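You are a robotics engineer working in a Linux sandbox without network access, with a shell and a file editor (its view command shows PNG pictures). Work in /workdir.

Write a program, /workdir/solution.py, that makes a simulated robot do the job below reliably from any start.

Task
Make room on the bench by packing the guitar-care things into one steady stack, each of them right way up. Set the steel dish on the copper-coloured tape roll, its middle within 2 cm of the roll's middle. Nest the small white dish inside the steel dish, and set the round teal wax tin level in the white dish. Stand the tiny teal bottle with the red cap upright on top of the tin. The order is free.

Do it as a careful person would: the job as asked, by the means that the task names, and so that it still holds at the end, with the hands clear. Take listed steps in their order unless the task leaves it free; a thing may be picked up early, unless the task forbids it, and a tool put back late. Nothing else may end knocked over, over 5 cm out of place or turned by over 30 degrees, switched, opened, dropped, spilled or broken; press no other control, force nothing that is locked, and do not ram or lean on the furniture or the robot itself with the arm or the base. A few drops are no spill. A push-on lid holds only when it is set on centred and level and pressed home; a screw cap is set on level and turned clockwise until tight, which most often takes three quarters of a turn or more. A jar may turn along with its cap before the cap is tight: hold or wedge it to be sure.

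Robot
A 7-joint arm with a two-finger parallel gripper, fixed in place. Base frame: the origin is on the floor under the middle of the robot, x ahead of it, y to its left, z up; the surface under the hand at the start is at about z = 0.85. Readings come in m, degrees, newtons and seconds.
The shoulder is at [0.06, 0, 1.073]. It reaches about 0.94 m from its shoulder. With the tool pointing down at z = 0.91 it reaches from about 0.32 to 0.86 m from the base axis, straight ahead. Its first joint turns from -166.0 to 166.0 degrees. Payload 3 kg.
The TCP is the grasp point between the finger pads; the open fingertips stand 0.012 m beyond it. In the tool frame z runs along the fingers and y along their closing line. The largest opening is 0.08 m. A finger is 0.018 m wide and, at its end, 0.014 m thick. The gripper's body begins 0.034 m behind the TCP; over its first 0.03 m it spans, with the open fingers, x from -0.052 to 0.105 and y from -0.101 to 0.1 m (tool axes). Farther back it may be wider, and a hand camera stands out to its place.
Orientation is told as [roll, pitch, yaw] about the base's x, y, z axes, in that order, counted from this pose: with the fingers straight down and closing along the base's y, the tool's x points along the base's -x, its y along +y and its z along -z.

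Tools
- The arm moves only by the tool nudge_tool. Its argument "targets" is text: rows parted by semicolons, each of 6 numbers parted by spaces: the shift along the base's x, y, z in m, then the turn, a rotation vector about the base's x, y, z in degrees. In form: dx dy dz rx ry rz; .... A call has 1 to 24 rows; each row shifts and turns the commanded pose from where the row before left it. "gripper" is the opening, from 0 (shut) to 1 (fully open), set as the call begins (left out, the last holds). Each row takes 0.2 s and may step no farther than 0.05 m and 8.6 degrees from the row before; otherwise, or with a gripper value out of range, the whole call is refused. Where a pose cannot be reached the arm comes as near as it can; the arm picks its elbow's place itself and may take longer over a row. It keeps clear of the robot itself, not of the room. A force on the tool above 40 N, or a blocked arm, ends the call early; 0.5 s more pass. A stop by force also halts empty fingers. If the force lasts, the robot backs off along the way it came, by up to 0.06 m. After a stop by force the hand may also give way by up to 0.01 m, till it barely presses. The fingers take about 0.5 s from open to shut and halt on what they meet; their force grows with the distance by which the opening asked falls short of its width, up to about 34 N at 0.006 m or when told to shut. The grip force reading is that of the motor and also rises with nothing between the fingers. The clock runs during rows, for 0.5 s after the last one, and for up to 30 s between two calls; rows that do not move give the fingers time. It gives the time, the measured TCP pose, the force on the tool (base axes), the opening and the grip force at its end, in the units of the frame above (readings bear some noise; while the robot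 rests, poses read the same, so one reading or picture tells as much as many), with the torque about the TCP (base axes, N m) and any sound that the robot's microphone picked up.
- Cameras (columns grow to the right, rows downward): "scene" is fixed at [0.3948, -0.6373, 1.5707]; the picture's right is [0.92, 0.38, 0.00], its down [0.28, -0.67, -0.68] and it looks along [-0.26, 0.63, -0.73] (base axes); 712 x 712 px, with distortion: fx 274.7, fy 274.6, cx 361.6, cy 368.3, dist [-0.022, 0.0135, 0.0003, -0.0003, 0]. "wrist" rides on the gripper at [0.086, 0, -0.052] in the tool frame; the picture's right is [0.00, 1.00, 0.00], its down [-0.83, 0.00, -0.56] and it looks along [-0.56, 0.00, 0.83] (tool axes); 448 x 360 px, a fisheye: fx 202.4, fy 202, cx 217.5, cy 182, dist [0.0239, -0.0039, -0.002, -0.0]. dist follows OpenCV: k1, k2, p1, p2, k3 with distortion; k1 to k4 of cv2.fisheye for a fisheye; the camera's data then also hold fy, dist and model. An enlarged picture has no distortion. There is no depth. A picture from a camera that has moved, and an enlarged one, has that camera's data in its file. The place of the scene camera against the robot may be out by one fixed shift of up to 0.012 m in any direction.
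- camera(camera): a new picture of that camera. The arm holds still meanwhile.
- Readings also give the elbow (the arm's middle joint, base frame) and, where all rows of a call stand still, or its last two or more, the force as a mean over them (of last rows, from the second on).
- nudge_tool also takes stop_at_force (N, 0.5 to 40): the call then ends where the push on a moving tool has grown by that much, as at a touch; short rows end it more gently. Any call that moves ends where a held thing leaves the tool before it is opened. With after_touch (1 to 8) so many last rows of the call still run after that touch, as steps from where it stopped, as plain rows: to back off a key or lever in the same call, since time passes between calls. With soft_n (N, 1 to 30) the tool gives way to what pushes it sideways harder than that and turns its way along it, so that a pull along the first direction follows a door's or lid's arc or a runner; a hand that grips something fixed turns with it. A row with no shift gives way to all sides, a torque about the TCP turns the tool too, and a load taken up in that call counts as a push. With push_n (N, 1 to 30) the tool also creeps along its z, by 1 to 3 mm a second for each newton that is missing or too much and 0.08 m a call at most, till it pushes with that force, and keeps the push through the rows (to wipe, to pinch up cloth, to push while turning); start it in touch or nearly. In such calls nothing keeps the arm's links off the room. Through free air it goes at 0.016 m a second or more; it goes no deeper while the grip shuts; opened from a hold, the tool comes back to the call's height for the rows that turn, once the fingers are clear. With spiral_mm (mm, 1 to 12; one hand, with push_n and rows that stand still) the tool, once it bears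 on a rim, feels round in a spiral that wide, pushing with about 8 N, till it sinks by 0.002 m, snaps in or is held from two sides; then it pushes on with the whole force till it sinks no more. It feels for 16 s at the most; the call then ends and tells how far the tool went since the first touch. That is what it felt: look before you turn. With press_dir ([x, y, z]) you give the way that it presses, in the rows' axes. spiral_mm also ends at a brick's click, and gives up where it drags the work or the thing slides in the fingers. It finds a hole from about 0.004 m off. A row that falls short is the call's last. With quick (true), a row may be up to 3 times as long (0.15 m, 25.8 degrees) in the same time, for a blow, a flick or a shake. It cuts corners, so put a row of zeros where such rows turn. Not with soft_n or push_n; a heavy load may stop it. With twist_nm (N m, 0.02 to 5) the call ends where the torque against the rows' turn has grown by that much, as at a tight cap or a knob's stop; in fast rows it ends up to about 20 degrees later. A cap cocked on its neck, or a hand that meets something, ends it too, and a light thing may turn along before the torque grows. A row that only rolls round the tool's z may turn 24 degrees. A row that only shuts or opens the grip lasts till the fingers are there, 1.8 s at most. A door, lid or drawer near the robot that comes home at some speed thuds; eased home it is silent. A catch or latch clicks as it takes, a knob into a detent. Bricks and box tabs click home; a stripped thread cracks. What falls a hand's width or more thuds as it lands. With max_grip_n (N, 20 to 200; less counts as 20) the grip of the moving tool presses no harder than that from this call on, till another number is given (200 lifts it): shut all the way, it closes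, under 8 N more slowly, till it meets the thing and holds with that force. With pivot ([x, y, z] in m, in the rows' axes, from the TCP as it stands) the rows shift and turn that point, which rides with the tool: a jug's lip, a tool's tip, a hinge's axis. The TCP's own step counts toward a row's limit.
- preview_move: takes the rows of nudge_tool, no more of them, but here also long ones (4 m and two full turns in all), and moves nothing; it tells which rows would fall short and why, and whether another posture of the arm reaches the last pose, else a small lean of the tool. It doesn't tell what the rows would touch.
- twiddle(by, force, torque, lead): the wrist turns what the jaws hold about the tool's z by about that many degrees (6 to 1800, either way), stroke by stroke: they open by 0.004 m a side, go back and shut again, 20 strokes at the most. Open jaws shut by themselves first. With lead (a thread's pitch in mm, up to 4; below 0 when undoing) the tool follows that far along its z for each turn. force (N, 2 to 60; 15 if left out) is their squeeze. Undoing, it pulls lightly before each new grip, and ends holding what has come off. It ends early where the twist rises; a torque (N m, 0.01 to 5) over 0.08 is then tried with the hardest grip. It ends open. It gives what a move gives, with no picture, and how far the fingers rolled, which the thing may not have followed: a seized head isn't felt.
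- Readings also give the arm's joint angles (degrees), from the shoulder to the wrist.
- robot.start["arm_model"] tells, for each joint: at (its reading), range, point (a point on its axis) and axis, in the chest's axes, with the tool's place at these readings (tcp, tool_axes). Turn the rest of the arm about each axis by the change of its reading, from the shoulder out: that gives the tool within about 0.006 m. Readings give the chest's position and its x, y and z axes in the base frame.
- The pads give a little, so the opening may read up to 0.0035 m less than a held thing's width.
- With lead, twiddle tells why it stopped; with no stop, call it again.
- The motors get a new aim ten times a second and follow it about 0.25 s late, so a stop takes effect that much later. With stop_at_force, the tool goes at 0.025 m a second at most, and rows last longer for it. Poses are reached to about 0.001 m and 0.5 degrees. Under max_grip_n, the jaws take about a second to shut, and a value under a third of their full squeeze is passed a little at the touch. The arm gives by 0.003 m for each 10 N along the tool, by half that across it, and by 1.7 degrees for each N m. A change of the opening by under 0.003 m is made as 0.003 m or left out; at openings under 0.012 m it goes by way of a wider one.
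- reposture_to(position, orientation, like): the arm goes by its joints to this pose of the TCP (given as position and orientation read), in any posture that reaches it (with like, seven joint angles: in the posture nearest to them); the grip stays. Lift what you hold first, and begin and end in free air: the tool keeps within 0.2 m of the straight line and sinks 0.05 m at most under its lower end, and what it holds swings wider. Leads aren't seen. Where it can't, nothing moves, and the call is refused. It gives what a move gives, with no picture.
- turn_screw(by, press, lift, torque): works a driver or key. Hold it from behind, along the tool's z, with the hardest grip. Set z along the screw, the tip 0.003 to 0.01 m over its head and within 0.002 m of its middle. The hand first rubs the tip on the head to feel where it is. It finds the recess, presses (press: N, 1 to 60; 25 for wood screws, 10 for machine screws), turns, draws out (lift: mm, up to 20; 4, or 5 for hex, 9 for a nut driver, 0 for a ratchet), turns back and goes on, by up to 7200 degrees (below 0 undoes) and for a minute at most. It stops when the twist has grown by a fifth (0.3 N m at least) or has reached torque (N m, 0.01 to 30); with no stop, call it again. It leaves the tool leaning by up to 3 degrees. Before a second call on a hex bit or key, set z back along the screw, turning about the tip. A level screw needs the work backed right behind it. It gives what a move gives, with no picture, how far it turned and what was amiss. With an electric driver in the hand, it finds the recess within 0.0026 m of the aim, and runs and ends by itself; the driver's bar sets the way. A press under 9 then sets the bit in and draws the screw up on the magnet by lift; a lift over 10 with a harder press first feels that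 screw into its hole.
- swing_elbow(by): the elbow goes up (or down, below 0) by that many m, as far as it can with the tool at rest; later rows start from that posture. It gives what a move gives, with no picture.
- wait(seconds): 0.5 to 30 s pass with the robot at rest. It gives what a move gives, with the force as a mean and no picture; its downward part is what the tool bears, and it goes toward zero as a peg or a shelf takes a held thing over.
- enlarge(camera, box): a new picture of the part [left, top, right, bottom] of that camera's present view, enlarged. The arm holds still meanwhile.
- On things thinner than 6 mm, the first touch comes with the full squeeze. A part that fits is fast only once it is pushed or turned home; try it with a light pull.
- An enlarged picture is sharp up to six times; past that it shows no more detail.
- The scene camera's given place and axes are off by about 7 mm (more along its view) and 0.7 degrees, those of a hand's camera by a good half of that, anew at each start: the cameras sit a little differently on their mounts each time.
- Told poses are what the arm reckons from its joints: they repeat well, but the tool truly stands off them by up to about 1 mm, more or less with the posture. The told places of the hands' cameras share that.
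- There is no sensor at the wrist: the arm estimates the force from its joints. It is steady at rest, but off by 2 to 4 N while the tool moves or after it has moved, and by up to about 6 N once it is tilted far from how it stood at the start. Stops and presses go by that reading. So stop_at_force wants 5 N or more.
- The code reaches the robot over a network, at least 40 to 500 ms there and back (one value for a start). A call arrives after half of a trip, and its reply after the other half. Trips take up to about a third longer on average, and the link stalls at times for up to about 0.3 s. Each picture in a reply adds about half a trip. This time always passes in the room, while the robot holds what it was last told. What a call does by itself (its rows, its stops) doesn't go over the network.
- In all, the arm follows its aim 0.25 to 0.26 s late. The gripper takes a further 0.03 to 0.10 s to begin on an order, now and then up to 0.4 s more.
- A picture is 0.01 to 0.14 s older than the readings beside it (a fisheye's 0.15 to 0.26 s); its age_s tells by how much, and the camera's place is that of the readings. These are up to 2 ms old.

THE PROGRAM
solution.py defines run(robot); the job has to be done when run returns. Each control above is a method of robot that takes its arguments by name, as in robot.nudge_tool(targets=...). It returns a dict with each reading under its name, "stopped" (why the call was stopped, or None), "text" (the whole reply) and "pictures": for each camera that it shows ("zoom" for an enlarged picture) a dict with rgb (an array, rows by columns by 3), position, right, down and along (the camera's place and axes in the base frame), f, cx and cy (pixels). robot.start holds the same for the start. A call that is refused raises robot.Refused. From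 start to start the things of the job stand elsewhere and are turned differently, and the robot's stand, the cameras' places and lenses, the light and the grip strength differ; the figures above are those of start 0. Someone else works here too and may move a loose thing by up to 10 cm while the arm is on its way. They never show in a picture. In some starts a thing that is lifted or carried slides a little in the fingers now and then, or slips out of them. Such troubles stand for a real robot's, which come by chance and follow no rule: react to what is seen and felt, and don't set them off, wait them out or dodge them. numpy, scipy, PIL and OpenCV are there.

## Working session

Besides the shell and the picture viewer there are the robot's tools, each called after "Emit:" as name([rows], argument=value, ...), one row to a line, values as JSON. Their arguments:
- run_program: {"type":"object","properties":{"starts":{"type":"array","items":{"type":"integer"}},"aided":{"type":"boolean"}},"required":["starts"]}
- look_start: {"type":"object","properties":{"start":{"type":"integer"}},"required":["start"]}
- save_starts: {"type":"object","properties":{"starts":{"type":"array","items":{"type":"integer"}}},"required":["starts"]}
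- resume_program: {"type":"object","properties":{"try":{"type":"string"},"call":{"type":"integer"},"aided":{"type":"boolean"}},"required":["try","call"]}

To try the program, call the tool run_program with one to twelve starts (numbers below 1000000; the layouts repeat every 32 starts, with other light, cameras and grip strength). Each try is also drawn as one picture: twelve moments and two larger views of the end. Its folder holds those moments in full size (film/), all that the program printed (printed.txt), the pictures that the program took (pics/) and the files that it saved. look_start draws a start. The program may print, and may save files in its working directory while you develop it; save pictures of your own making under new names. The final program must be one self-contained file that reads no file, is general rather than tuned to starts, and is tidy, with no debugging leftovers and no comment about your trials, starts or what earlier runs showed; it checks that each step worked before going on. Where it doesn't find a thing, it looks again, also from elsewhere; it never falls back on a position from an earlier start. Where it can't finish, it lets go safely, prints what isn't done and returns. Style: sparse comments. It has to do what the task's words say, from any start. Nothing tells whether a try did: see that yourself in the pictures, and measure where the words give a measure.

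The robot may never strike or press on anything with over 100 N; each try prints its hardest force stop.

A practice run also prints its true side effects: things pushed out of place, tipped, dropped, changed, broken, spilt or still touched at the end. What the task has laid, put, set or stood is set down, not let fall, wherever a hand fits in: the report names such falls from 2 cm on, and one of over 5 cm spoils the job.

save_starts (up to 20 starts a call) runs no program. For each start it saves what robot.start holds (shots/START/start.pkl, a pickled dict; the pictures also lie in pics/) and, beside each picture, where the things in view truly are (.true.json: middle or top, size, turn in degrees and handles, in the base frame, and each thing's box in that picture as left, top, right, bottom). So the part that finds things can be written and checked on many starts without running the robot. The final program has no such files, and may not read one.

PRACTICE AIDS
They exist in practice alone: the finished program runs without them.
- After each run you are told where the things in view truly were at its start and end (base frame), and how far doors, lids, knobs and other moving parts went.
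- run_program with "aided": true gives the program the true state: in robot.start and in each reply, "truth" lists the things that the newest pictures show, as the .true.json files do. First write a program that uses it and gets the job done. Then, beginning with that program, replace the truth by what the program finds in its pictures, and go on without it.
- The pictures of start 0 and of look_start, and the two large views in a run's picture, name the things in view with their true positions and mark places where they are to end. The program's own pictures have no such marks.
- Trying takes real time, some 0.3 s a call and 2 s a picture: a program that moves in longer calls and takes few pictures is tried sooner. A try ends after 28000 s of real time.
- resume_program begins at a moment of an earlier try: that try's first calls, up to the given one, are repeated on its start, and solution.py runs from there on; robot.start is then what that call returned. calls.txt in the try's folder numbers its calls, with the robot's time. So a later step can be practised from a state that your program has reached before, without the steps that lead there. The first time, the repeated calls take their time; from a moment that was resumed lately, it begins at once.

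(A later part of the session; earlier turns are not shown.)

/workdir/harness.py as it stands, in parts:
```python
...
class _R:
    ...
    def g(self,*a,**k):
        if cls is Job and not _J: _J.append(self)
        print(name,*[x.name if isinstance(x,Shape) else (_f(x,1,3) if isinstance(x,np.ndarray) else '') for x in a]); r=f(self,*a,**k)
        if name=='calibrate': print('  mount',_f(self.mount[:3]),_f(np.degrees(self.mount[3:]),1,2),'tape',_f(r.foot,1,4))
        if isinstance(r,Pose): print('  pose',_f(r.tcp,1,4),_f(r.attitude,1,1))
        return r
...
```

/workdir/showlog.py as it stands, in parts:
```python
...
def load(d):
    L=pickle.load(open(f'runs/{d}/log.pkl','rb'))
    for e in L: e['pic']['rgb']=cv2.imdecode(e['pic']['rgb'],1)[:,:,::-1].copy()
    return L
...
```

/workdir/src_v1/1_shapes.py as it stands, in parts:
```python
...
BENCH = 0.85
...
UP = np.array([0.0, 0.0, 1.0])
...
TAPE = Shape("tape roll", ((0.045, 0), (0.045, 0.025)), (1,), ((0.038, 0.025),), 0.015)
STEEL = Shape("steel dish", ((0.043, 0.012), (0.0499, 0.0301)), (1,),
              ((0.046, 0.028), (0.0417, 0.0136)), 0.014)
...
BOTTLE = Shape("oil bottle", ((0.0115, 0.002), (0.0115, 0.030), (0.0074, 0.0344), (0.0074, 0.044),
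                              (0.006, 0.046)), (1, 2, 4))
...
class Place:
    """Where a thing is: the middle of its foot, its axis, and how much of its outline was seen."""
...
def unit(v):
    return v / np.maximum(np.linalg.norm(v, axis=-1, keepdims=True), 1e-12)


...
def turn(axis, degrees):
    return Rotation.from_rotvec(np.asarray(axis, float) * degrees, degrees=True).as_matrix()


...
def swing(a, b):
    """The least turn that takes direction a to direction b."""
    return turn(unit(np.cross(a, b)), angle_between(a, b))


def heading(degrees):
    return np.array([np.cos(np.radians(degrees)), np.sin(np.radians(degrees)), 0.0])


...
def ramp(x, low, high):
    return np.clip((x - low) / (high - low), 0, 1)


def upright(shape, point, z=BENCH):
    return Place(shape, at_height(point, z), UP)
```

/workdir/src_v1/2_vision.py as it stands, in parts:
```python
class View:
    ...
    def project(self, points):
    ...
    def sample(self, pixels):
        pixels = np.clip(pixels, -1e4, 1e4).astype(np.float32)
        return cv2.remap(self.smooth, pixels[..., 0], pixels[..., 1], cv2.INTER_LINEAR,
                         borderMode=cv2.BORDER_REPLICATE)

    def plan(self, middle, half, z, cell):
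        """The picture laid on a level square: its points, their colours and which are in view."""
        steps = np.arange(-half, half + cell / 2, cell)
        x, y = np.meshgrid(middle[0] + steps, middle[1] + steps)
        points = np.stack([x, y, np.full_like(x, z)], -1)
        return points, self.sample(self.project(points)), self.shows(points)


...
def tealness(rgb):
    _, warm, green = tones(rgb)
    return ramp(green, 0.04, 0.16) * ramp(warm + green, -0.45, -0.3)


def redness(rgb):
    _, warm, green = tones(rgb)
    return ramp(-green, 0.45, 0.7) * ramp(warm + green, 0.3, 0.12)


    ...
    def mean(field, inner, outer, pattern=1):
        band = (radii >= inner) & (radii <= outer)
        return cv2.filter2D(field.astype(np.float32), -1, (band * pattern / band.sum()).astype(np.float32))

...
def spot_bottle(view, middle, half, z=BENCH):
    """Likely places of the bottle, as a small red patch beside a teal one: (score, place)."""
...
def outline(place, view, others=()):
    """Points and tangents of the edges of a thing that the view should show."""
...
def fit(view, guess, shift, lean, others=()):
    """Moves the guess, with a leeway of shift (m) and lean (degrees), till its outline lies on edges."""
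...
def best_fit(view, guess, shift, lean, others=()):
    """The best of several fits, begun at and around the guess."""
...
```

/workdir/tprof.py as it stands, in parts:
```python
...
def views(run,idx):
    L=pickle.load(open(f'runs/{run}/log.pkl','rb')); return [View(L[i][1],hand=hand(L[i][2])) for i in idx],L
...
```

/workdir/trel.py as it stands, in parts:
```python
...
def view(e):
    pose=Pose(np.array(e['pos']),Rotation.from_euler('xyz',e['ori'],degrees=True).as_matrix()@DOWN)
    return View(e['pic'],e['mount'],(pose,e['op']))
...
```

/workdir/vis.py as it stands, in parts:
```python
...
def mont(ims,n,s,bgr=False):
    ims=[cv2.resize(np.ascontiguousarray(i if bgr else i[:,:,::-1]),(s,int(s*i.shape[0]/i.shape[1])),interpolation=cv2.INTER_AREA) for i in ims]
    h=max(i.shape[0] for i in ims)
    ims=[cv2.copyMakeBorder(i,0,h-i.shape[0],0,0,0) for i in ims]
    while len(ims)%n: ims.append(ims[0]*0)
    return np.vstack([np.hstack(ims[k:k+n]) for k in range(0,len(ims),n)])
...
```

View /workdir/v/m.png

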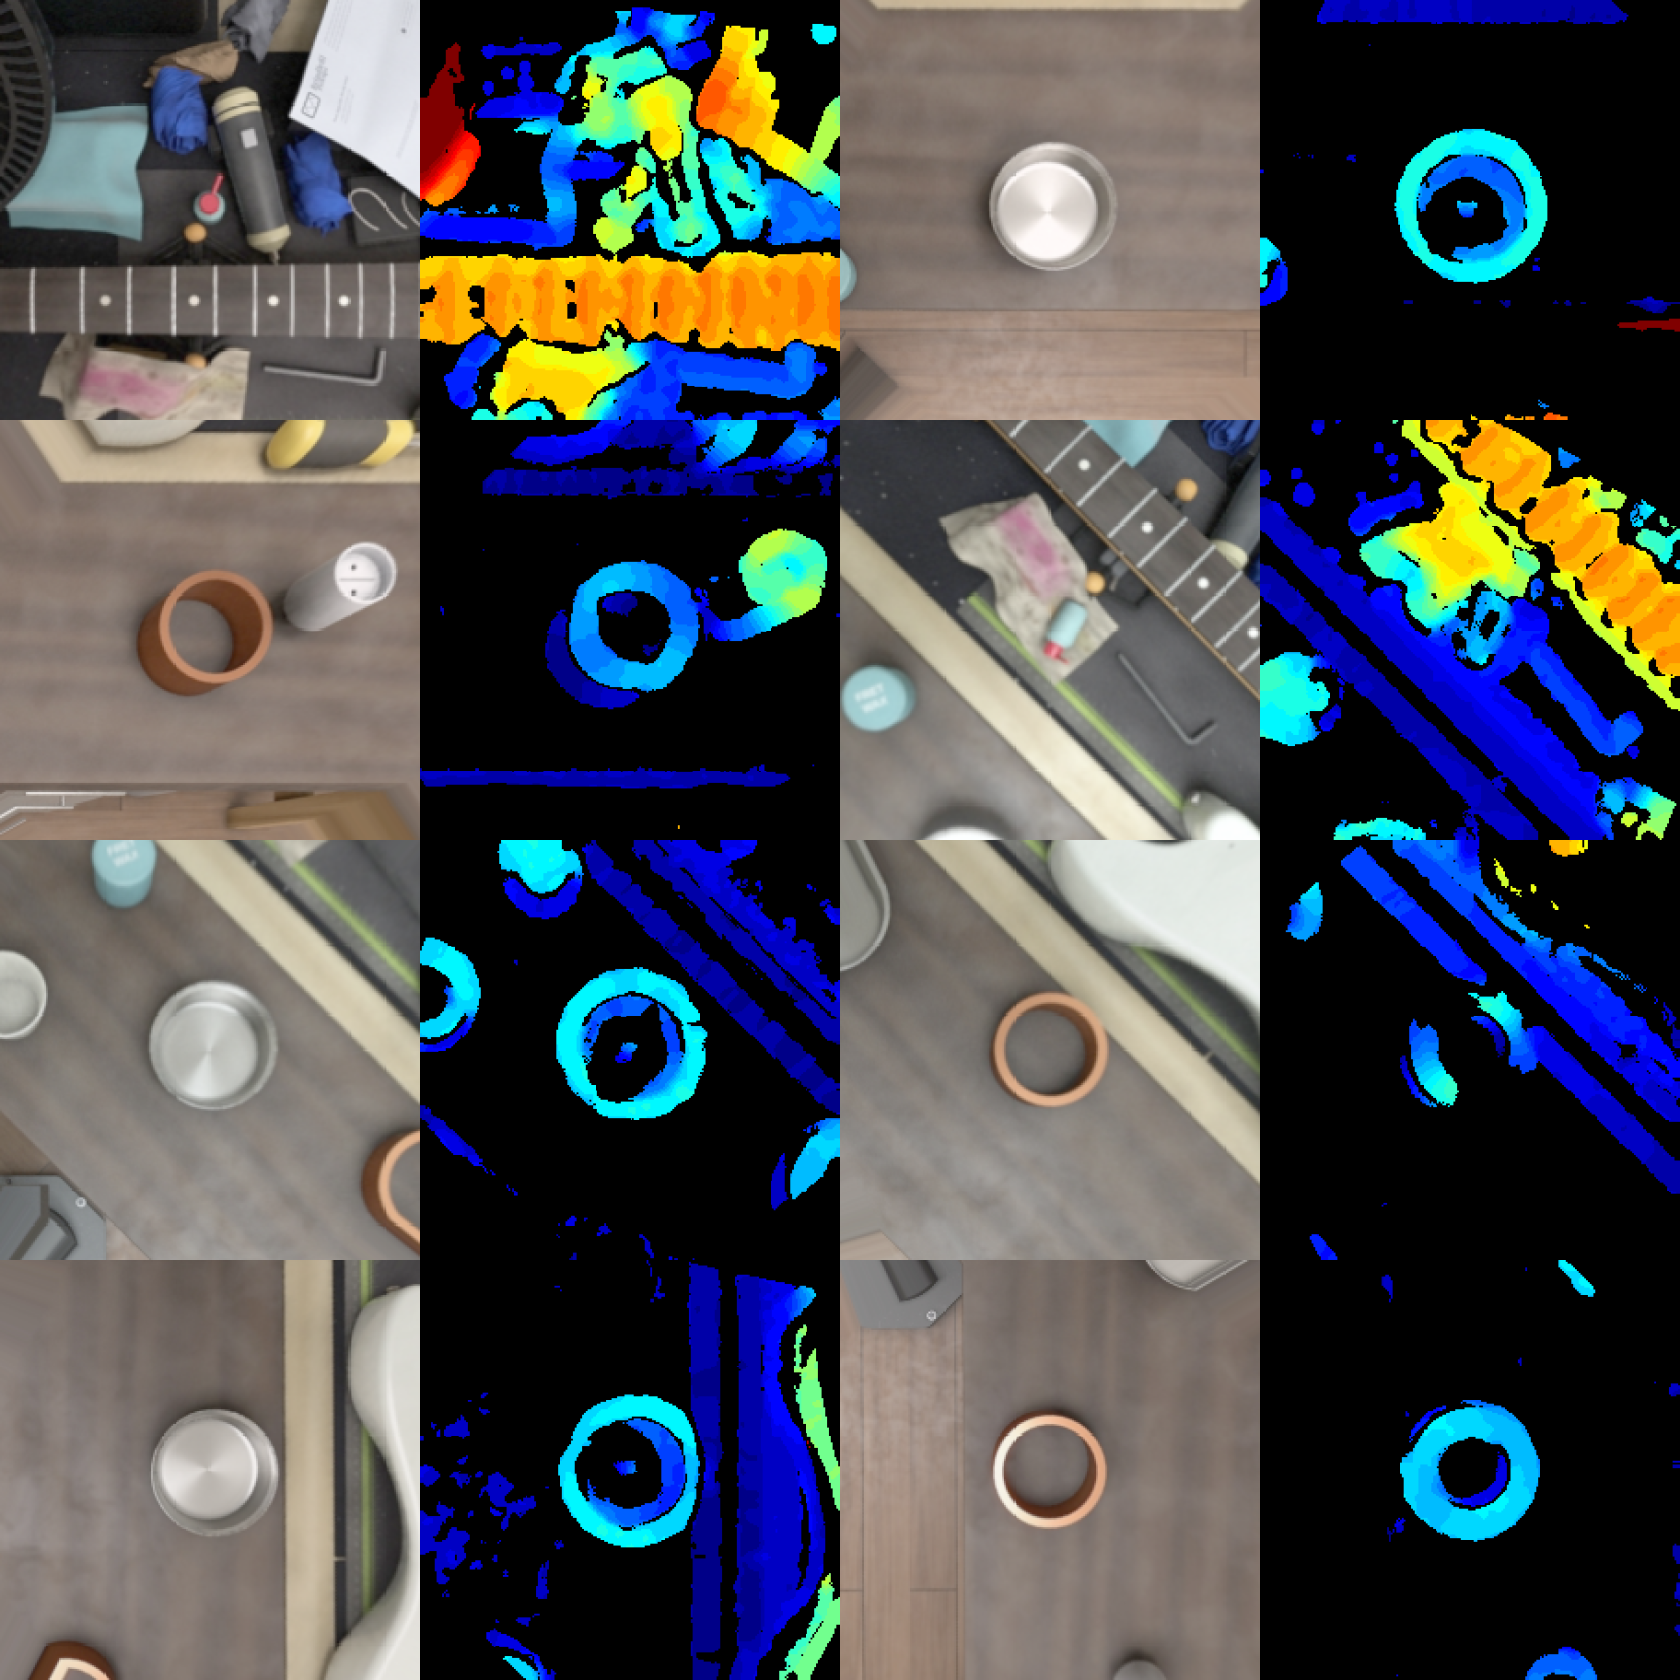

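```bash
cd /workdir; cut -c1-200 runs/013_start0/trace.txt | sed -n 1,62p; grep -n -A3 -B2 "by" runs/013_start{9,29}/trace.txt | cut -c1-220; tail -22 runs/013_start29/trace.txt | cut -c1-200 | head -12
```

```text
step
find tape roll
look_near tape roll [0.502, 0.216, 0.85]
  #1 5.4 {} [0.4612, 0.1958, 1.15] [-0.1, 0.1, 26.2] op 0.08 F [-1.1, 0.4, -0.9] q [52.0, -22.0, -23.0, 128.0, -9.0, 73.0, 8.0]   
  #2 6.4 {} [0.4614, 0.196, 1.1499] [-0.1, 0.1, 26.1] op 0.08 F [-1.0, 0.5, -0.9] q [52.0, -22.0, -23.0, 128.0, -9.0, 73.0, 8.0]   
    fit tape roll pic 1 sup 0.71 foot [0.5042, 0.2169, 0.8536] tilt 1.5 d [0.2, 2.9, 3.6] ERR [0.9, -1.9, 4.1] 0
calibrate 
  #5 10.5 {} [0.505, 0.217, 1.04] [0.3, -0.3, -34.2] op 0.08 F [0.4, 0.7, -3.4] q [44.0, -8.0, -18.0, 132.0, -3.0, 55.0, 62.0]   
    fit tape roll pic 2 sup 0.59 foot [0.5015, 0.2187, 0.8544] tilt 1.3 d [-2.6, 1.8, 0.8] ERR [-1.6, -0.0, 4.9] 0
  #7 13.2 {} [0.5008, 0.2188, 0.94] [-0.3, 0.1, -33.6] op 0.08 F [-0.4, 1.0, -3.9] q [44.0, 2.0, -17.0, 138.0, 1.0, 41.0, 59.0]   
    fit tape roll pic 3 sup 0.69 foot [0.5012, 0.2195, 0.8548] tilt 0.7 d [-0.3, 0.8, 0.4] ERR [-1.9, 0.7, 5.3] 0
  #9 17.8 {} [0.5015, 0.2205, 0.9403] [0.1, 0.2, 56.6] op 0.08 F [-1.3, 0.5, -1.9] q [40.0, 2.0, -13.0, 137.0, 1.0, 41.0, -31.0]   
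    fit tape roll pic 4 sup 0.73 foot [0.5035, 0.2168, 0.8543] tilt 0.6 d [2.3, -2.7, -0.5] ERR [0.3, -2.3, 4.8] 0
  #11 21.5 {} [0.5036, 0.2163, 0.9399] [0.0, 0.1, 145.9] op 0.08 F [0.0, 2.7, -3.1] q [36.0, 2.0, -10.0, 138.0, 0.0, 40.0, -120.0]   
    fit tape roll pic 5 sup 0.94 foot [0.5067, 0.2185, 0.8546] tilt 0.5 d [3.2, 1.7, 0.3] ERR [3.7, -0.6, 5.1] 0
  #13 23.3 {} [0.5068, 0.2186, 1.0402] [-0.1, 0.1, 145.8] op 0.08 F [1.2, -0.3, -1.6] q [35.0, -7.0, -9.0, 131.0, -1.0, 56.0, -119.0]   
    fit tape roll pic 6 sup 0.80 foot [0.5063, 0.2196, 0.854] tilt 1.1 d [-0.3, 1.1, -0.6] ERR [3.5, 0.4, 4.5] 0
  mount [0.2, 1.2, 5.2] [0.52, 0.28, 0.21] tape [0.5039, 0.2192, 0.85]
  #15 27.7 {} [0.4632, 0.1997, 1.1513] [0.1, -0.5, 26.6] op 0.08 F [-0.3, 0.8, -2.7] q [22.0, -20.0, 3.0, 128.0, 1.0, 71.0, -1.0]   
  #16 28.7 {} [0.4639, 0.1991, 1.1498] [0.1, 0.0, 26.2] op 0.08 F [0.9, -0.4, -2.0] q [22.0, -20.0, 3.0, 128.0, 1.0, 72.0, -1.0]   
  #17 29.8 {} [0.4639, 0.1991, 1.1498] [0.1, 0.0, 26.2] op 0.08 F [0.9, -0.4, -2.0] q [22.0, -20.0, 3.0, 128.0, 1.0, 72.0, -1.0]   
  #20 31.3 {} [0.4852, 0.1546, 1.1497] [-0.2, 0.1, 26.3] op 0.08 F [0.8, 1.1, -3.6] q [20.0, -19.0, 0.0, 127.0, -0.0, 72.0, -6.0]   
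  #23 32.9 {} [0.419, 0.1778, 1.1494] [0.0, 0.0, 26.2] op 0.08 F [0.0, 2.2, -1.5] q [24.0, -29.0, 2.0, 136.0, 1.0, 73.0, -1.0]   
find steel dish
look_near steel dish [0.324, 0.332, 0.85]
  #26 37.3 {} [0.2958, 0.2961, 1.1504] [0.1, 0.1, 51.6] op 0.08 F [0.2, 0.6, -2.4] q [37.0, -33.0, 12.0, 138.0, 7.0, 75.0, -6.0]   
  #27 38.3 {} [0.2965, 0.2975, 1.1505] [0.0, -0.3, 51.6] op 0.08 F [-0.3, 0.6, -1.3] q [37.0, -34.0, 12.0, 139.0, 7.0, 74.0, -6.0]   
    fit steel dish pic 14 sup 0.73 foot [0.3242, 0.3291, 0.8519] tilt 0.6 d [2.2, -2.9, 1.9] ERR [-0.8, -0.7, 1.9] 0
  #30 40.0 {} [0.2958, 0.2937, 1.1495] [0.2, 0.1, 51.1] op 0.08 F [-0.1, 1.2, -2.4] q [37.0, -34.0, 12.0, 139.0, 7.0, 75.0, -6.0]   
  #31 41.0 {} [0.2957, 0.2938, 1.1505] [-0.2, 0.3, 51.1] op 0.08 F [0.4, -0.4, -1.9] q [37.0, -34.0, 12.0, 138.0, 6.0, 75.0, -6.0]   
  #32 42.0 {} [0.2959, 0.2939, 1.1495] [0.0, -0.3, 51.6] op 0.08 F [1.8, 0.8, -1.9] q [37.0, -34.0, 12.0, 139.0, 7.0, 74.0, -7.0]   
  #35 43.6 {} [0.3354, 0.2629, 1.1499] [0.2, 0.1, 51.1] op 0.08 F [0.4, 0.6, -2.9] q [34.0, -32.0, 8.0, 138.0, 4.0, 74.0, -12.0]   
  #38 45.2 {} [0.2646, 0.2553, 1.1498] [-0.5, 0.0, 51.1] op 0.08 F [1.1, 0.7, -2.5] q [37.0, -44.0, 11.0, 145.0, 7.0, 78.0, -7.0]   
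  #41 46.5 {'by': 0.3} [0.2649, 0.2553, 1.1498] [-0.4, 0.0, 51.1] op 0.08 F [1.1, 0.7, -2.4] q [37.0, -44.0, 11.0, 145.0, 7.0, 78.0, -7.0]  SHORT {'out of reach, approached as far as the arm can': 'ro
[-0.076, -0.0839, 1.358]
pick oil bottle
find oil bottle
look_near oil bottle [0.527, 0.65, 0.85]
  #42 55.0 {} [0.3591, 0.4152, 1.1696] [0.0, 28.7, -133.0] op 0.08 F [1.2, 1.2, -1.3] q [69.0, -23.0, -13.0, 138.0, -15.0, 38.0, -162.0]   
  #43 56.0 {} [0.363, 0.4219, 1.1699] [0.3, 30.2, -125.6] op 0.08 F [0.7, 0.8, -2.4] q [72.0, -23.0, -16.0, 138.0, -12.0, 35.0, -171.0]   
  #44 57.0 {} [0.3641, 0.4224, 1.17] [0.0, 29.8, -125.8] op 0.08 F [1.4, 0.9, -2.6] q [72.0, -23.0, -17.0, 137.0, -12.0, 35.0, -172.0]   
    fit oil bottle pic 22 sup 0.79 foot [0.5127, 0.6423, 0.8607] tilt 0.4 d [-10.3, -11.2, 10.7] ERR [-1.4, -1.8, 5.7] 0
choose_grasp  
  pose [0.5116, 0.6413, 0.9085] [166.0, 0.0, 14.0, 0.0]
  #47 59.3 {'gripper': 0.3} [0.3642, 0.4223, 1.17] [0.0, 29.8, -125.8] op 0.0245 F [1.4, 0.8, -2.6] q [72.0, -23.0, -17.0, 137.0, -12.0, 35.0, -172.0]   
  #48 61.7 {} [0.488, 0.621, 1.0348] [-0.2, 13.9, -139.3] op 0.0245 F [1.1, 0.7, -1.3] q [70.0, 33.0, -18.0, 82.0, 8.0, 52.0, -169.0]   
  #49 62.7 {} [0.488, 0.6209, 1.0349] [-0.2, 14.0, -139.3] op 0.0245 F [1.0, 0.7, -1.5] q [70.0, 33.0, -18.0, 83.0, 8.0, 52.0, -169.0]   
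    fit oil bottle pic 23 sup 0.95 foot [0.5146, 0.6443, 0.857] tilt 0.1 d [1.8, 2.0, -3.7] ERR [0.6, 0.3, 2.0] 0
  #51 68.1 {'stop_at_force': 12} [0.5079, 0.6387, 0.9341] [0.3, 14.1, -138.8] op 0.0245 F [-1.4, -0.4, -1.3] q [67.0, 44.0, -16.0, 79.0, 10.0, 45.0, -170.0]   
  #52 69.2 {'stop_at_force': 12} [0.5078, 0.6388, 0.9342] [0.3, 14.1, -138.8] op 0.0245 F [-1.4, -0.3, -1.3] q [67.0, 44.0, -16.0, 79.0, 10.0, 45.0, -170.0]   
  #53 70.2 {'stop_at_force': 12} [0.5084, 0.6382, 0.9331] [-0.4, 13.8, -139.5] op 0.0245 F [0.1, 0.1, -2.1] q [67.0, 44.0, -16.0, 78.0, 10.0, 45.0, -170.0]   
    fit oil bottle pic 24 sup 0.93 foot [0.5148, 0.6443, 0.8562] tilt 0.2 d [0.3, 0.0, -0.8] ERR [0.9, 0.3, 1.2] 0
  #55 71.9 {'stop_at_force': 12} [0.5096, 0.6408, 0.924] [0.3, 14.1, -139.3] op 0.0245 F [0.9, 0.9, -1.6] q [67.0, 46.0, -16.0, 78.0, 10.0, 44.0, -170.0]   
  #56 72.9 {'stop_at_force': 12} [0.5111, 0.6402, 0.9232] [-0.2, 14.2, -139.4] op 0.0245 F [0.5, -0.5, -0.7] q [67.0, 46.0, -15.0, 78.0, 10.0, 44.0, -170.0]   
  #57 73.9 {'stop_at_force': 12} [0.5101, 0.6407, 0.9236] [0.1, 13.6, -138.9] op 0.0245 F [1.2, 0.3, -2.6] q [67.0, 46.0, -15.0, 77.0, 10.0, 45.0, -170.0]   
  #58 75.5 {'stop_at_force': 7} [0.5144, 0.6432, 0.9041] [-0.2, 14.2, -139.0] op 0.0245 F [1.1, 0.0, -0.1] q [66.0, 48.0, -14.0, 77.0, 10.0, 43.0, -170.0]   
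  #59 76.8 {'gripper': 0.0} [0.5143, 0.6432, 0.904] [-0.2, 14.2, -139.5] op 0.0137 F [1.1, -0.3, -0.4] q [66.0, 48.0, -15.0, 77.0, 10.0, 43.0, -170.0]   
  #60 78.2 {} [0.5139, 0.6431, 0.9544] [-0.2, 14.2, -139.5] op 0.0137 F [-0.6, 0.0, -2.0] q [67.0, 44.0, -17.0, 76.0, 11.0, 48.0, -170.0]   
  #61 79.2 {} [0.5148, 0.6433, 0.9716] [-0.2, 14.2, -139.5] op 0.0137 F [-1.4, -0.4, -2.2] q [67.0, 43.0, -17.0, 75.0, 10.0, 50.0, -170.0]   
  #62 81.0 {} [0.4244, 0.563, 0.9718] [-0.2, 14.2, -139.5] op 0.0137 F [1.0, 1.4, -1.6] q [76.0, 22.0, -20.0, 109.0, 6.0, 36.0, -166.0]   
  #63 82.2 {'gripper': 0.6} [0.3941, 0.5374, 0.9714] [-0.2, 14.3, -139.5] op 0.0478 F [0.5, 1.0, -3.1] q [79.0, 16.0, -21.0, 118.0, 2.0, 33.0, -163.0]   
  #64 83.4 {'gripper': 1.0} [0.3941, 0.5372, 0.9718] [-0.2, 14.2, -139.5] op 0.0797 F [0.5, 0.6, -3.0] q [79.0, 16.0, -21.0, 118.0, 2.0, 33.0, -163.0]   
runs/013_start9/trace.txt-32-  #35 39.8 {} [0.4375, 0.3185, 1.1501] [-0.2, 0.1, 46.1] op 0.0801 F [-0.5, -0.9, -1.6] q [32.0, -12.0, 8.0, 120.0, 2.0, 72.0, -7.0]   
runs/013_start9/trace.txt-33-  #38 41.2 {} [0.3665, 0.3177, 1.1493] [-0.2, 0.0, 46.2] op 0.0801 F [0.9, -1.5, -1.0] q [34.0, -22.0, 11.0, 129.0, 4.0, 72.0, -4.0]   
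runs/013_start9/trace.txt:34:  #41 42.3 {'by': 0.3} [0.3669, 0.3177, 1.1494] [-0.2, 0.1, 46.2] op 0.0801 F [1.0, -1.5, -0.9] q [34.0, -22.0, 11.0, 129.0, 4.0, 72.0, -4.0]  SHORT {'out of reach, approached as far as the a
runs/013_start9/trace.txt-35-[0.0178, -0.0098, 1.3969]
runs/013_start9/trace.txt-36-pick oil bottle
runs/013_start9/trace.txt-37-find oil bottle
--
runs/013_start29/trace.txt-32-  #35 46.9 {} [0.3303, -0.1969, 1.1497] [0.0, 0.0, -27.3] op 0.0799 F [0.6, 0.7, -0.3] q [-41.0, -41.0, 4.0, 145.0, 3.0, 77.0, -11.0]   
runs/013_start29/trace.txt-33-  #38 49.5 {} [0.3096, -0.1298, 1.1505] [0.0, 0.0, -28.1] op 0.0799 F [1.3, 0.3, -0.6] q [-58.0, -57.0, 21.0, 150.0, 18.0, 85.0, -19.0]   
runs/013_start29/trace.txt:34:  #41 51.4 {'by': 0.3} [0.3096, -0.1301, 1.1505] [0.0, 0.0, -28.0] op 0.0799 F [1.4, 0.3, -0.6] q [-58.0, -57.0, 21.0, 150.0, 18.0, 85.0, -19.0]  SHORT {'out of reach, approached as far as t
runs/013_start29/trace.txt-35-[-0.0328, 0.203, 1.3109]
runs/013_start29/trace.txt-36-pick oil bottle
runs/013_start29/trace.txt-37-find oil bottle
--
runs/013_start29/trace.txt-62-  #64 94.9 {} [0.291, 0.1204, 1.0703] [0.0, 20.1, -152.5] op 0.0799 F [0.9, -0.6, 0.2] q [66.0, -88.0, -34.0, 174.0, -46.0, 76.0, -144.0]   
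runs/013_start29/trace.txt-63-  #67 97.0 {} [0.314, 0.0762, 1.0695] [-0.2, 19.6, -152.5] op 0.0799 F [0.2, 0.7, 2.0] q [58.0, -90.0, -40.0, 172.0, -48.0, 78.0, -153.0]   
runs/013_start29/trace.txt:64:  #70 98.8 {} [0.2908, 0.0847, 1.0708] [-0.1, 19.8, -152.6] op 0.0799 F [0.3, -0.1, 0.3] q [66.0, -99.0, -39.0, 174.0, -50.0, 87.0, -146.0]  SHORT {'out of reach, approached as far as the ar
runs/013_start29/trace.txt:65:  #71 99.7 {} [0.2888, 0.0855, 1.0715] [-0.1, 19.7, -152.5] op 0.0799 F [1.4, -0.1, 0.4] q [66.0, -99.0, -38.0, 174.0, -50.0, 87.0, -146.0]  SHORT {'out of reach, approached as far as the ar
runs/013_start29/trace.txt:66:  #72 100.7 {} [0.2869, 0.0865, 1.0723] [-0.1, 19.7, -152.6] op 0.0799 F [-0.4, 0.0, 0.5] q [66.0, -99.0, -38.0, 174.0, -49.0, 88.0, -146.0]  SHORT {'out of reach, approached as far as the a
runs/013_start29/trace.txt-67-Traceback (most recent call last):
runs/013_start29/trace.txt-68-  File "solution.py", line 940, in run
runs/013_start29/trace.txt-69-    try: _run(_R(robot))
  #61 89.9 {} [0.3795, 0.1664, 1.0097] [0.1, 14.0, 176.4] op 0.0799 F [0.3, -1.2, 1.3] q [17.0, -36.0, 14.0, 165.0, 1.0, 38.0, -148.0]   
  #62 92.5 {} [0.2909, 0.1204, 1.0702] [0.0, 20.1, -152.4] op 0.0799 F [0.9, -0.6, 0.2] q [66.0, -88.0, -34.0, 174.0, -46.0, 76.0, -144.0]   
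  #63 93.8 {} [0.291, 0.1204, 1.0703] [0.0, 20.0, -152.5] op 0.0799 F [0.8, -0.6, 0.2] q [66.0, -88.0, -34.0, 174.0, -46.0, 76.0, -144.0]   
  #64 94.9 {} [0.291, 0.1204, 1.0703] [0.0, 20.1, -152.5] op 0.0799 F [0.9, -0.6, 0.2] q [66.0, -88.0, -34.0, 174.0, -46.0, 76.0, -144.0]   
  #67 97.0 {} [0.314, 0.0762, 1.0695] [-0.2, 19.6, -152.5] op 0.0799 F [0.2, 0.7, 2.0] q [58.0, -90.0, -40.0, 172.0, -48.0, 78.0, -153.0]   
  #70 98.8 {} [0.2908, 0.0847, 1.0708] [-0.1, 19.8, -152.6] op 0.0799 F [0.3, -0.1, 0.3] q [66.0, -99.0, -39.0, 174.0, -50.0, 87.0, -146.0]  SHORT {'out of reach, approached as far as the arm can': 'r
  #71 99.7 {} [0.2888, 0.0855, 1.0715] [-0.1, 19.7, -152.5] op 0.0799 F [1.4, -0.1, 0.4] q [66.0, -99.0, -38.0, 174.0, -50.0, 87.0, -146.0]  SHORT {'out of reach, approached as far as the arm can': 'r
  #72 100.7 {} [0.2869, 0.0865, 1.0723] [-0.1, 19.7, -152.6] op 0.0799 F [-0.4, 0.0, 0.5] q [66.0, -99.0, -38.0, 174.0, -49.0, 88.0, -146.0]  SHORT {'out of reach, approached as far as the arm can': '
Traceback (most recent call last):
  File "solution.py", line 940, in run
    try: _run(_R(robot))
         ~~~~^^^^^^^^^^^
```

```bash
cd /workdir; cat > t2.py <<'E'
from trel import *
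N={'tape':(TAPE,'roll of copper tape'),'steel':(STEEL,'steel parts dish')}
for d in ('013_start9','013_start0','013_start29'):
    L=load(d)
    for t,(sh,n) in N.items():
        for suffix in ('','w'):
          out=[]
          for e in [e for e in L if e.get('tag')==t+suffix]:
            p=upright(sh,np.array(e['truth'][n]['centre']))
            f=best_fit(view(e),p,np.array((0.004,0.004,0)),0); out.append((np.round((f.foot-p.foot)[:2]*1000,1).tolist(),round(f.support,2),e['pic'].get('age_s')))
          print(d,t+suffix,out)
E
python3 t2.py
```

```text
013_start9 tape [([1.2, 0.2], 0.94, 0.187), ([1.3, -0.2], 0.94, 0.204), ([-0.3, -0.5], 0.95, 0.177)]
013_start9 tapew [([1.1, -1.3], 0.95, 0.187), ([1.3, -1.2], 0.96, 0.181), ([1.5, -1.3], 0.92, 0.188)]
013_start9 steel [([0.5, 0.1], 0.87, 0.19), ([0.5, -0.3], 0.91, 0.174), ([0.4, -0.4], 0.95, 0.191)]
013_start9 steelw [([0.7, 0.2], 0.76, 0.178), ([0.7, -0.8], 0.82, 0.185), ([0.9, -0.5], 0.77, 0.192)]
013_start0 tape [([0.4, -0.1], 0.84, 0.227), ([1.1, -0.4], 0.87, 0.237), ([-1.1, 2.3], 0.72, 0.246)]
013_start0 tapew [([-0.4, -1.4], 0.76, 0.24), ([-0.0, -1.6], 0.72, 0.25), ([0.2, -0.5], 0.7, 0.235)]
013_start0 steel [([-0.9, -0.2], 0.68, 0.233), ([-0.9, -1.1], 0.66, 0.252), ([-1.6, -0.5], 0.76, 0.238)]
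013_start0 steelw [([-0.8, -0.4], 0.65, 0.246), ([-0.8, -2.4], 0.67, 0.231), ([-1.1, -1.2], 0.7, 0.241)]
013_start29 tape [([0.1, 0.5], 0.96, 0.209), ([-0.5, 0.4], 0.98, 0.22), ([0.4, 0.5], 0.97, 0.197)]
013_start29 tapew [([-1.3, 1.0], 0.89, 0.205), ([-1.6, 0.9], 0.99, 0.218), ([-1.0, 0.7], 0.99, 0.212)]
013_start29 steel [([0.1, 0.4], 0.89, 0.201), ([-0.5, 0.2], 0.92, 0.201), ([-0.7, 1.0], 0.96, 0.201)]
013_start29 steelw [([-1.0, 0.0], 0.85, 0.203), ([-1.7, 0.1], 0.85, 0.196), ([-1.4, 0.3], 0.76, 0.203)]
```

```bash
cd /workdir; cat > t3.py <<'E'
from trel import *
def red_patches(view, middle, half, z):
    cell = 0.0015
    points, rgb, seen = view.plan(middle, half + 0.04, z, cell)
    red, teal = redness(rgb) * seen, tealness(rgb) * seen
    near, wide = (cv2.GaussianBlur(red, (0, 0), s / cell) for s in (0.005, 0.02))
    beside = cv2.dilate(cv2.GaussianBlur(teal, (0, 0), 0.003 / cell),
                        cv2.getStructuringElement(cv2.MORPH_ELLIPSE, (31, 31)))
    return (near - 1.5 * wide) * (0.3 + 0.7 * ramp(beside, 0.05, 0.4)),points
def colour_at(view,points,hue):
    return hue(view.sample(view.project(points)))
def caps(views,middle,half):
    out=[]
    ball=np.random.default_rng(0).normal(0,0.004,(60,3))
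    for s,p in spot_bottle(views[0],middle,half,BENCH-0.02):
        cap=p.foot+0.042*UP
        zs=np.arange(BENCH+0.005,BENCH+0.12,0.002)[:,None]
        ray=cap+(views[0].centre-cap)*(zs-cap[2])/(views[0].centre[2]-cap[2])
        red=np.prod([colour_at(v,ray[:,None]+ball,redness) for v in views],0).mean(1)
        out.append((s,red.max(),ray[red.argmax()]))
    return out
def paint(view,place):
    spokes=np.array([heading(a) for a in range(0,360,30)])@swing(UP,place.axis).T
    body=place.foot+np.array([0.005,0.015,0.027])[:,None,None]*place.axis+0.009*spokes
    cap=place.foot+np.array([0.038,0.043])[:,None,None]*place.axis+0.004*spokes
    return colour_at(view,body,tealness).mean(),colour_at(view,cap,redness).mean()
for d in sys.argv[1:]:
    L=load(d); es=[e for e in L if e.get('tag','').startswith('drop') and e['tag'][-1]!='w']
    V=[view(e) for e in es]; t=es[0]['truth']['small oil bottle']; print(t)
    C=caps(V,es[0]['point'],0.15); print(C)
    cap=C[0][2]
    G=[]
    for tilt in (0,30,60,90,115):
        for yaw in np.linspace(0,360,1+int(18*np.sin(np.radians(tilt))),endpoint=False):
            a=turn(heading(yaw),tilt)@UP; p=Place(BOTTLE,cap-0.041*a,a)
            G.append((np.mean([paint(v,p)[0] for v in V]),p))
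    G.sort(key=lambda g:-g[0])
    for s,p in G[:10]:
        t0=time.time(); f=fit(V[0],p,0.004,12)
        print(round(s,2),np.round(p.axis,2),'->',round(f.support,2),[round(fit(v,f,0.001,1).support,2) for v in V[1:]],np.round(paint(V[0],f),2),np.round(f.axis,2),np.round((f.middle-t['centre'])*1000,1),round(time.time()-t0,2))
E
python3 t3.py 013_start0 013_start9 013_start29
```

```text
{'name': 'small oil bottle', 'centre': [0.405, 0.535, 0.867], 'size': [0.023, 0.023, 0.046], 'yaw': -28.0, 'tilt': 90, 'foot_top_z': [0.853, 0.881]}
[(0.4828592538833618, np.float32(0.65220875), array([0.39699019, 0.52191586, 0.861     ]))]
0.89 [-0.61 -0.79  0.  ] -> 0.62 [0.73, 0.53] [0.99 0.99] [-0.4  -0.86 -0.33] [-0.   1.9  4.2] 0.5
0.85 [-0.33 -0.85 -0.42] -> 0.76 [0.78, 0.67] [0.98 0.87] [-0.33 -0.76 -0.56] [-0.9  0.9  7.3] 0.46
0.82 [-0.33 -0.8   0.5 ] -> 0.68 [0.69, 0.63] [0.98 1.  ] [-0.43 -0.88 -0.19] [-0.6  1.7  9. ] 0.55
0.82 [-0.61 -0.67 -0.42] -> 0.76 [0.79, 0.67] [0.98 0.87] [-0.33 -0.76 -0.56] [-0.9  0.9  7.2] 0.48
0.81 [-0.32 -0.95  0.  ] -> 0.63 [0.73, 0.55] [0.99 0.99] [-0.4  -0.85 -0.34] [-0.   1.8  4.6] 0.49
0.7 [-0.61 -0.61  0.5 ] -> 0.58 [0.63, 0.58] [1. 1.] [-0.44 -0.88 -0.19] [0.4 1.9 0.5] 0.54
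0.51 [-0.84 -0.55 -0.  ] -> 0.58 [0.59, 0.42] [0.89 0.71] [-0.7  -0.71 -0.06] [0.9 1.  4.8] 0.56
0.49 [-0.32 -0.38  0.87] -> 0.55 [0.4, 0.55] [0.86 0.93] [-0.4  -0.61  0.68] [  0.8  -1.9 -23.5] 0.7
0.49 [ 0.   -0.91 -0.42] -> 0.76 [0.77, 0.68] [0.98 0.87] [-0.33 -0.76 -0.56] [-0.9  0.8  7.3] 0.53
0.47 [ 0.   -0.87  0.5 ] -> 0.54 [0.5, 0.47] [0.55 0.87] [-0.26 -0.3   0.92] [ -2.7  -7.3 -16.1] 0.85
{'name': 'small oil bottle', 'centre': [0.108, 0.819, 0.878], 'size': [0.023, 0.023, 0.046], 'yaw': 0.0, 'tilt': 0, 'foot_top_z': [0.855, 0.901]}
[(0.5868276953697205, np.float32(0.7601655), array([0.11002615, 0.82000773, 0.903     ])), (0.05427813157439232, np.float32(0.06633018), array([0.05382294, 0.69322023, 0.901     ]))]
0.43 [0. 0. 1.] -> 0.87 [0.85, 0.87] [0.49 1.  ] [ 0.01 -0.01  1.  ] [1.5 0.4 4.4] 1.04
0.35 [-0.17  0.47  0.87] -> 0.87 [0.85, 0.87] [0.48 1.  ] [ 0.01 -0.    1.  ] [1.4 0.4 4.2] 1.09
0.32 [0.17 0.47 0.87] -> 0.87 [0.85, 0.87] [0.48 1.  ] [ 0.01 -0.    1.  ] [1.4 0.4 4. ] 1.06
0.31 [-0.43  0.25  0.87] -> 0.67 [0.58, 0.66] [0.2  0.86] [-0.35  0.28  0.89] [ 9.7 -8.8 23.7] 0.96
0.22 [-0.49 -0.09  0.87] -> 0.88 [0.85, 0.87] [0.48 1.  ] [ 0.01 -0.01  1.  ] [1.4 0.4 4.4] 1.09
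0.21 [0.16 0.99 0.  ] -> 0.62 [0.58, 0.5] [0.21 1.  ] [0.3  0.86 0.42] [ -2.2 -13.3  16.6] 0.82
0.21 [-0.74  0.68  0.  ] -> 0.68 [0.56, 0.42] [0.09 1.  ] [-0.94  0.33  0.11] [17.7 -4.3 20.6] 0.68
0.2 [-0.16  0.99 -0.  ] -> 0.64 [0.57, 0.52] [0.14 1.  ] [-0.33  0.9   0.3 ] [  9.3 -14.3  16.2] 0.76
0.2 [-0.48  0.88  0.  ] -> 0.69 [0.62, 0.45] [0.17 1.  ] [-0.64  0.75  0.18] [ 13.9 -11.8  25.2] 0.68
0.19 [-0.61  0.61  0.5 ] -> 0.66 [0.7, 0.55] [0.15 0.92] [-0.53  0.75  0.39] [  8.2 -14.1  27. ] 0.85
{'name': 'small oil bottle', 'centre': [0.419, 0.126, 0.862], 'size': [0.023, 0.023, 0.046], 'yaw': 149.0, 'tilt': 90, 'foot_top_z': [0.845, 0.878]}
[(0.534765899181366, np.float32(0.780649), array([0.41023408, 0.11236784, 0.865     ]))]
0.94 [-0.61 -0.79  0.  ] -> 0.84 [0.84] [1. 1.] [-0.52 -0.85  0.04] [-0.6  1.6  9. ] 0.5
0.94 [-0.33 -0.85 -0.42] -> 0.88 [0.88] [1.   0.91] [-0.33 -0.82 -0.46] [-0.4  1.4  8. ] 0.41
0.87 [-0.61 -0.61  0.5 ] -> 0.84 [0.8] [1. 1.] [-0.52 -0.85  0.06] [-0.7  1.5  9.3] 0.47
0.74 [-0.32 -0.95  0.  ] -> 0.85 [0.83] [1. 1.] [-0.52 -0.85  0.04] [-0.6  1.6  8.9] 0.44
0.73 [-0.61 -0.67 -0.42] -> 0.87 [0.89] [1.   0.91] [-0.33 -0.82 -0.46] [-0.3  1.4  7.9] 0.41
0.65 [-0.33 -0.8   0.5 ] -> 0.84 [0.84] [1. 1.] [-0.51 -0.86 -0.  ] [-0.3  1.7  8.3] 0.53
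0.55 [-0.84 -0.55 -0.  ] -> 0.84 [0.84] [1. 1.] [-0.51 -0.86 -0.  ] [-0.2  1.6  8. ] 0.53
0.54 [-0.32 -0.38  0.87] -> 0.53 [0.6] [0.92 0.88] [-0.54 -0.56  0.63] [-0.1 -1.5  2. ] 0.61
0.5 [-0.8  -0.33  0.5 ] -> 0.64 [0.67] [1.   0.97] [-0.56 -0.77  0.31] [1.1 1.4 3.7] 0.57
0.5 [ 0.   -0.91 -0.42] -> 0.87 [0.89] [1.   0.91] [-0.33 -0.82 -0.46] [-0.4  1.4  8. ] 0.43
```

```bash
cd /workdir; cat > t4.py <<'E'
from trel import *
def draw(v,places,half=0.04,S=560):
    c=v.project(places[0].middle); r=half/np.linalg.norm(places[0].middle-v.centre)*v.focal[0]; k=S/(2*r)
    M=np.array([[k,0,S/2-k*c[0]],[0,k,S/2-k*c[1]]]); im=cv2.warpAffine(g(v.rgb)[:,:,::-1],M,(S,S),flags=cv2.INTER_CUBIC)
    for p,col in zip(places,[(0,255,0),(255,0,255),(0,255,255)]):
        for u in v.project(outline(p,v)[0]): cv2.circle(im,tuple(np.round((M@np.r_[u,1])*8).astype(int).tolist()),8,col,-1,cv2.LINE_AA,3)
    return im
if __name__=='__main__':
  ims=[]
  for d,ax in (('013_start29',(-0.515,-0.857,0)),('013_start0',(-0.44,-0.89,0))):
    L=load(d); es=[e for e in L if e.get('tag','').startswith('drop') and e['tag'][-1]!='w']
    t=es[0]['truth']['small oil bottle']; a=unit(np.array(ax)); p=Place(BOTTLE,np.array(t['centre'])-0.023*a,a)
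    for e in es[:2]:
        v=view(e); f=fit(v,p,np.array((0.003,0.003,0)),np.array((0,0,5))); print(f); ims.append(draw(v,[f]))
  cv2.imwrite('v/m.png',mont(ims,3,560,True))
E
python3 t4.py
```

```text
Place(shape=Shape(name='oil bottle', profile=((0.0115, 0.002), (0.0115, 0.03), (0.0074, 0.0344), (0.0074, 0.044), (0.006, 0.046)), creases=(1, 2, 4), hollow=(), seat=0.0), foot=array([0.43261424, 0.1461745 , 0.862     ]), axis=array([-0.51698257, -0.85599592,  0.        ]), support=0.6989212036132812)
Place(shape=Shape(name='oil bottle', profile=((0.0115, 0.002), (0.0115, 0.03), (0.0074, 0.0344), (0.0074, 0.044), (0.006, 0.046)), creases=(1, 2, 4), hollow=(), seat=0.0), foot=array([0.43254515, 0.1468987 , 0.862     ]), axis=array([-0.51674583, -0.85613886,  0.        ]), support=0.8076292872428894)
Place(shape=Shape(name='oil bottle', profile=((0.0115, 0.002), (0.0115, 0.03), (0.0074, 0.0344), (0.0074, 0.044), (0.006, 0.046)), creases=(1, 2, 4), hollow=(), seat=0.0), foot=array([0.41507097, 0.5578881 , 0.867     ]), axis=array([-0.42552292, -0.90494765,  0.        ]), support=0.5898020267486572)
Place(shape=Shape(name='oil bottle', profile=((0.0115, 0.002), (0.0115, 0.03), (0.0074, 0.0344), (0.0074, 0.044), (0.006, 0.046)), creases=(1, 2, 4), hollow=(), seat=0.0), foot=array([0.41441849, 0.55766355, 0.867     ]), axis=array([-0.41348047, -0.91051299,  0.        ]), support=0.6358709335327148)
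```

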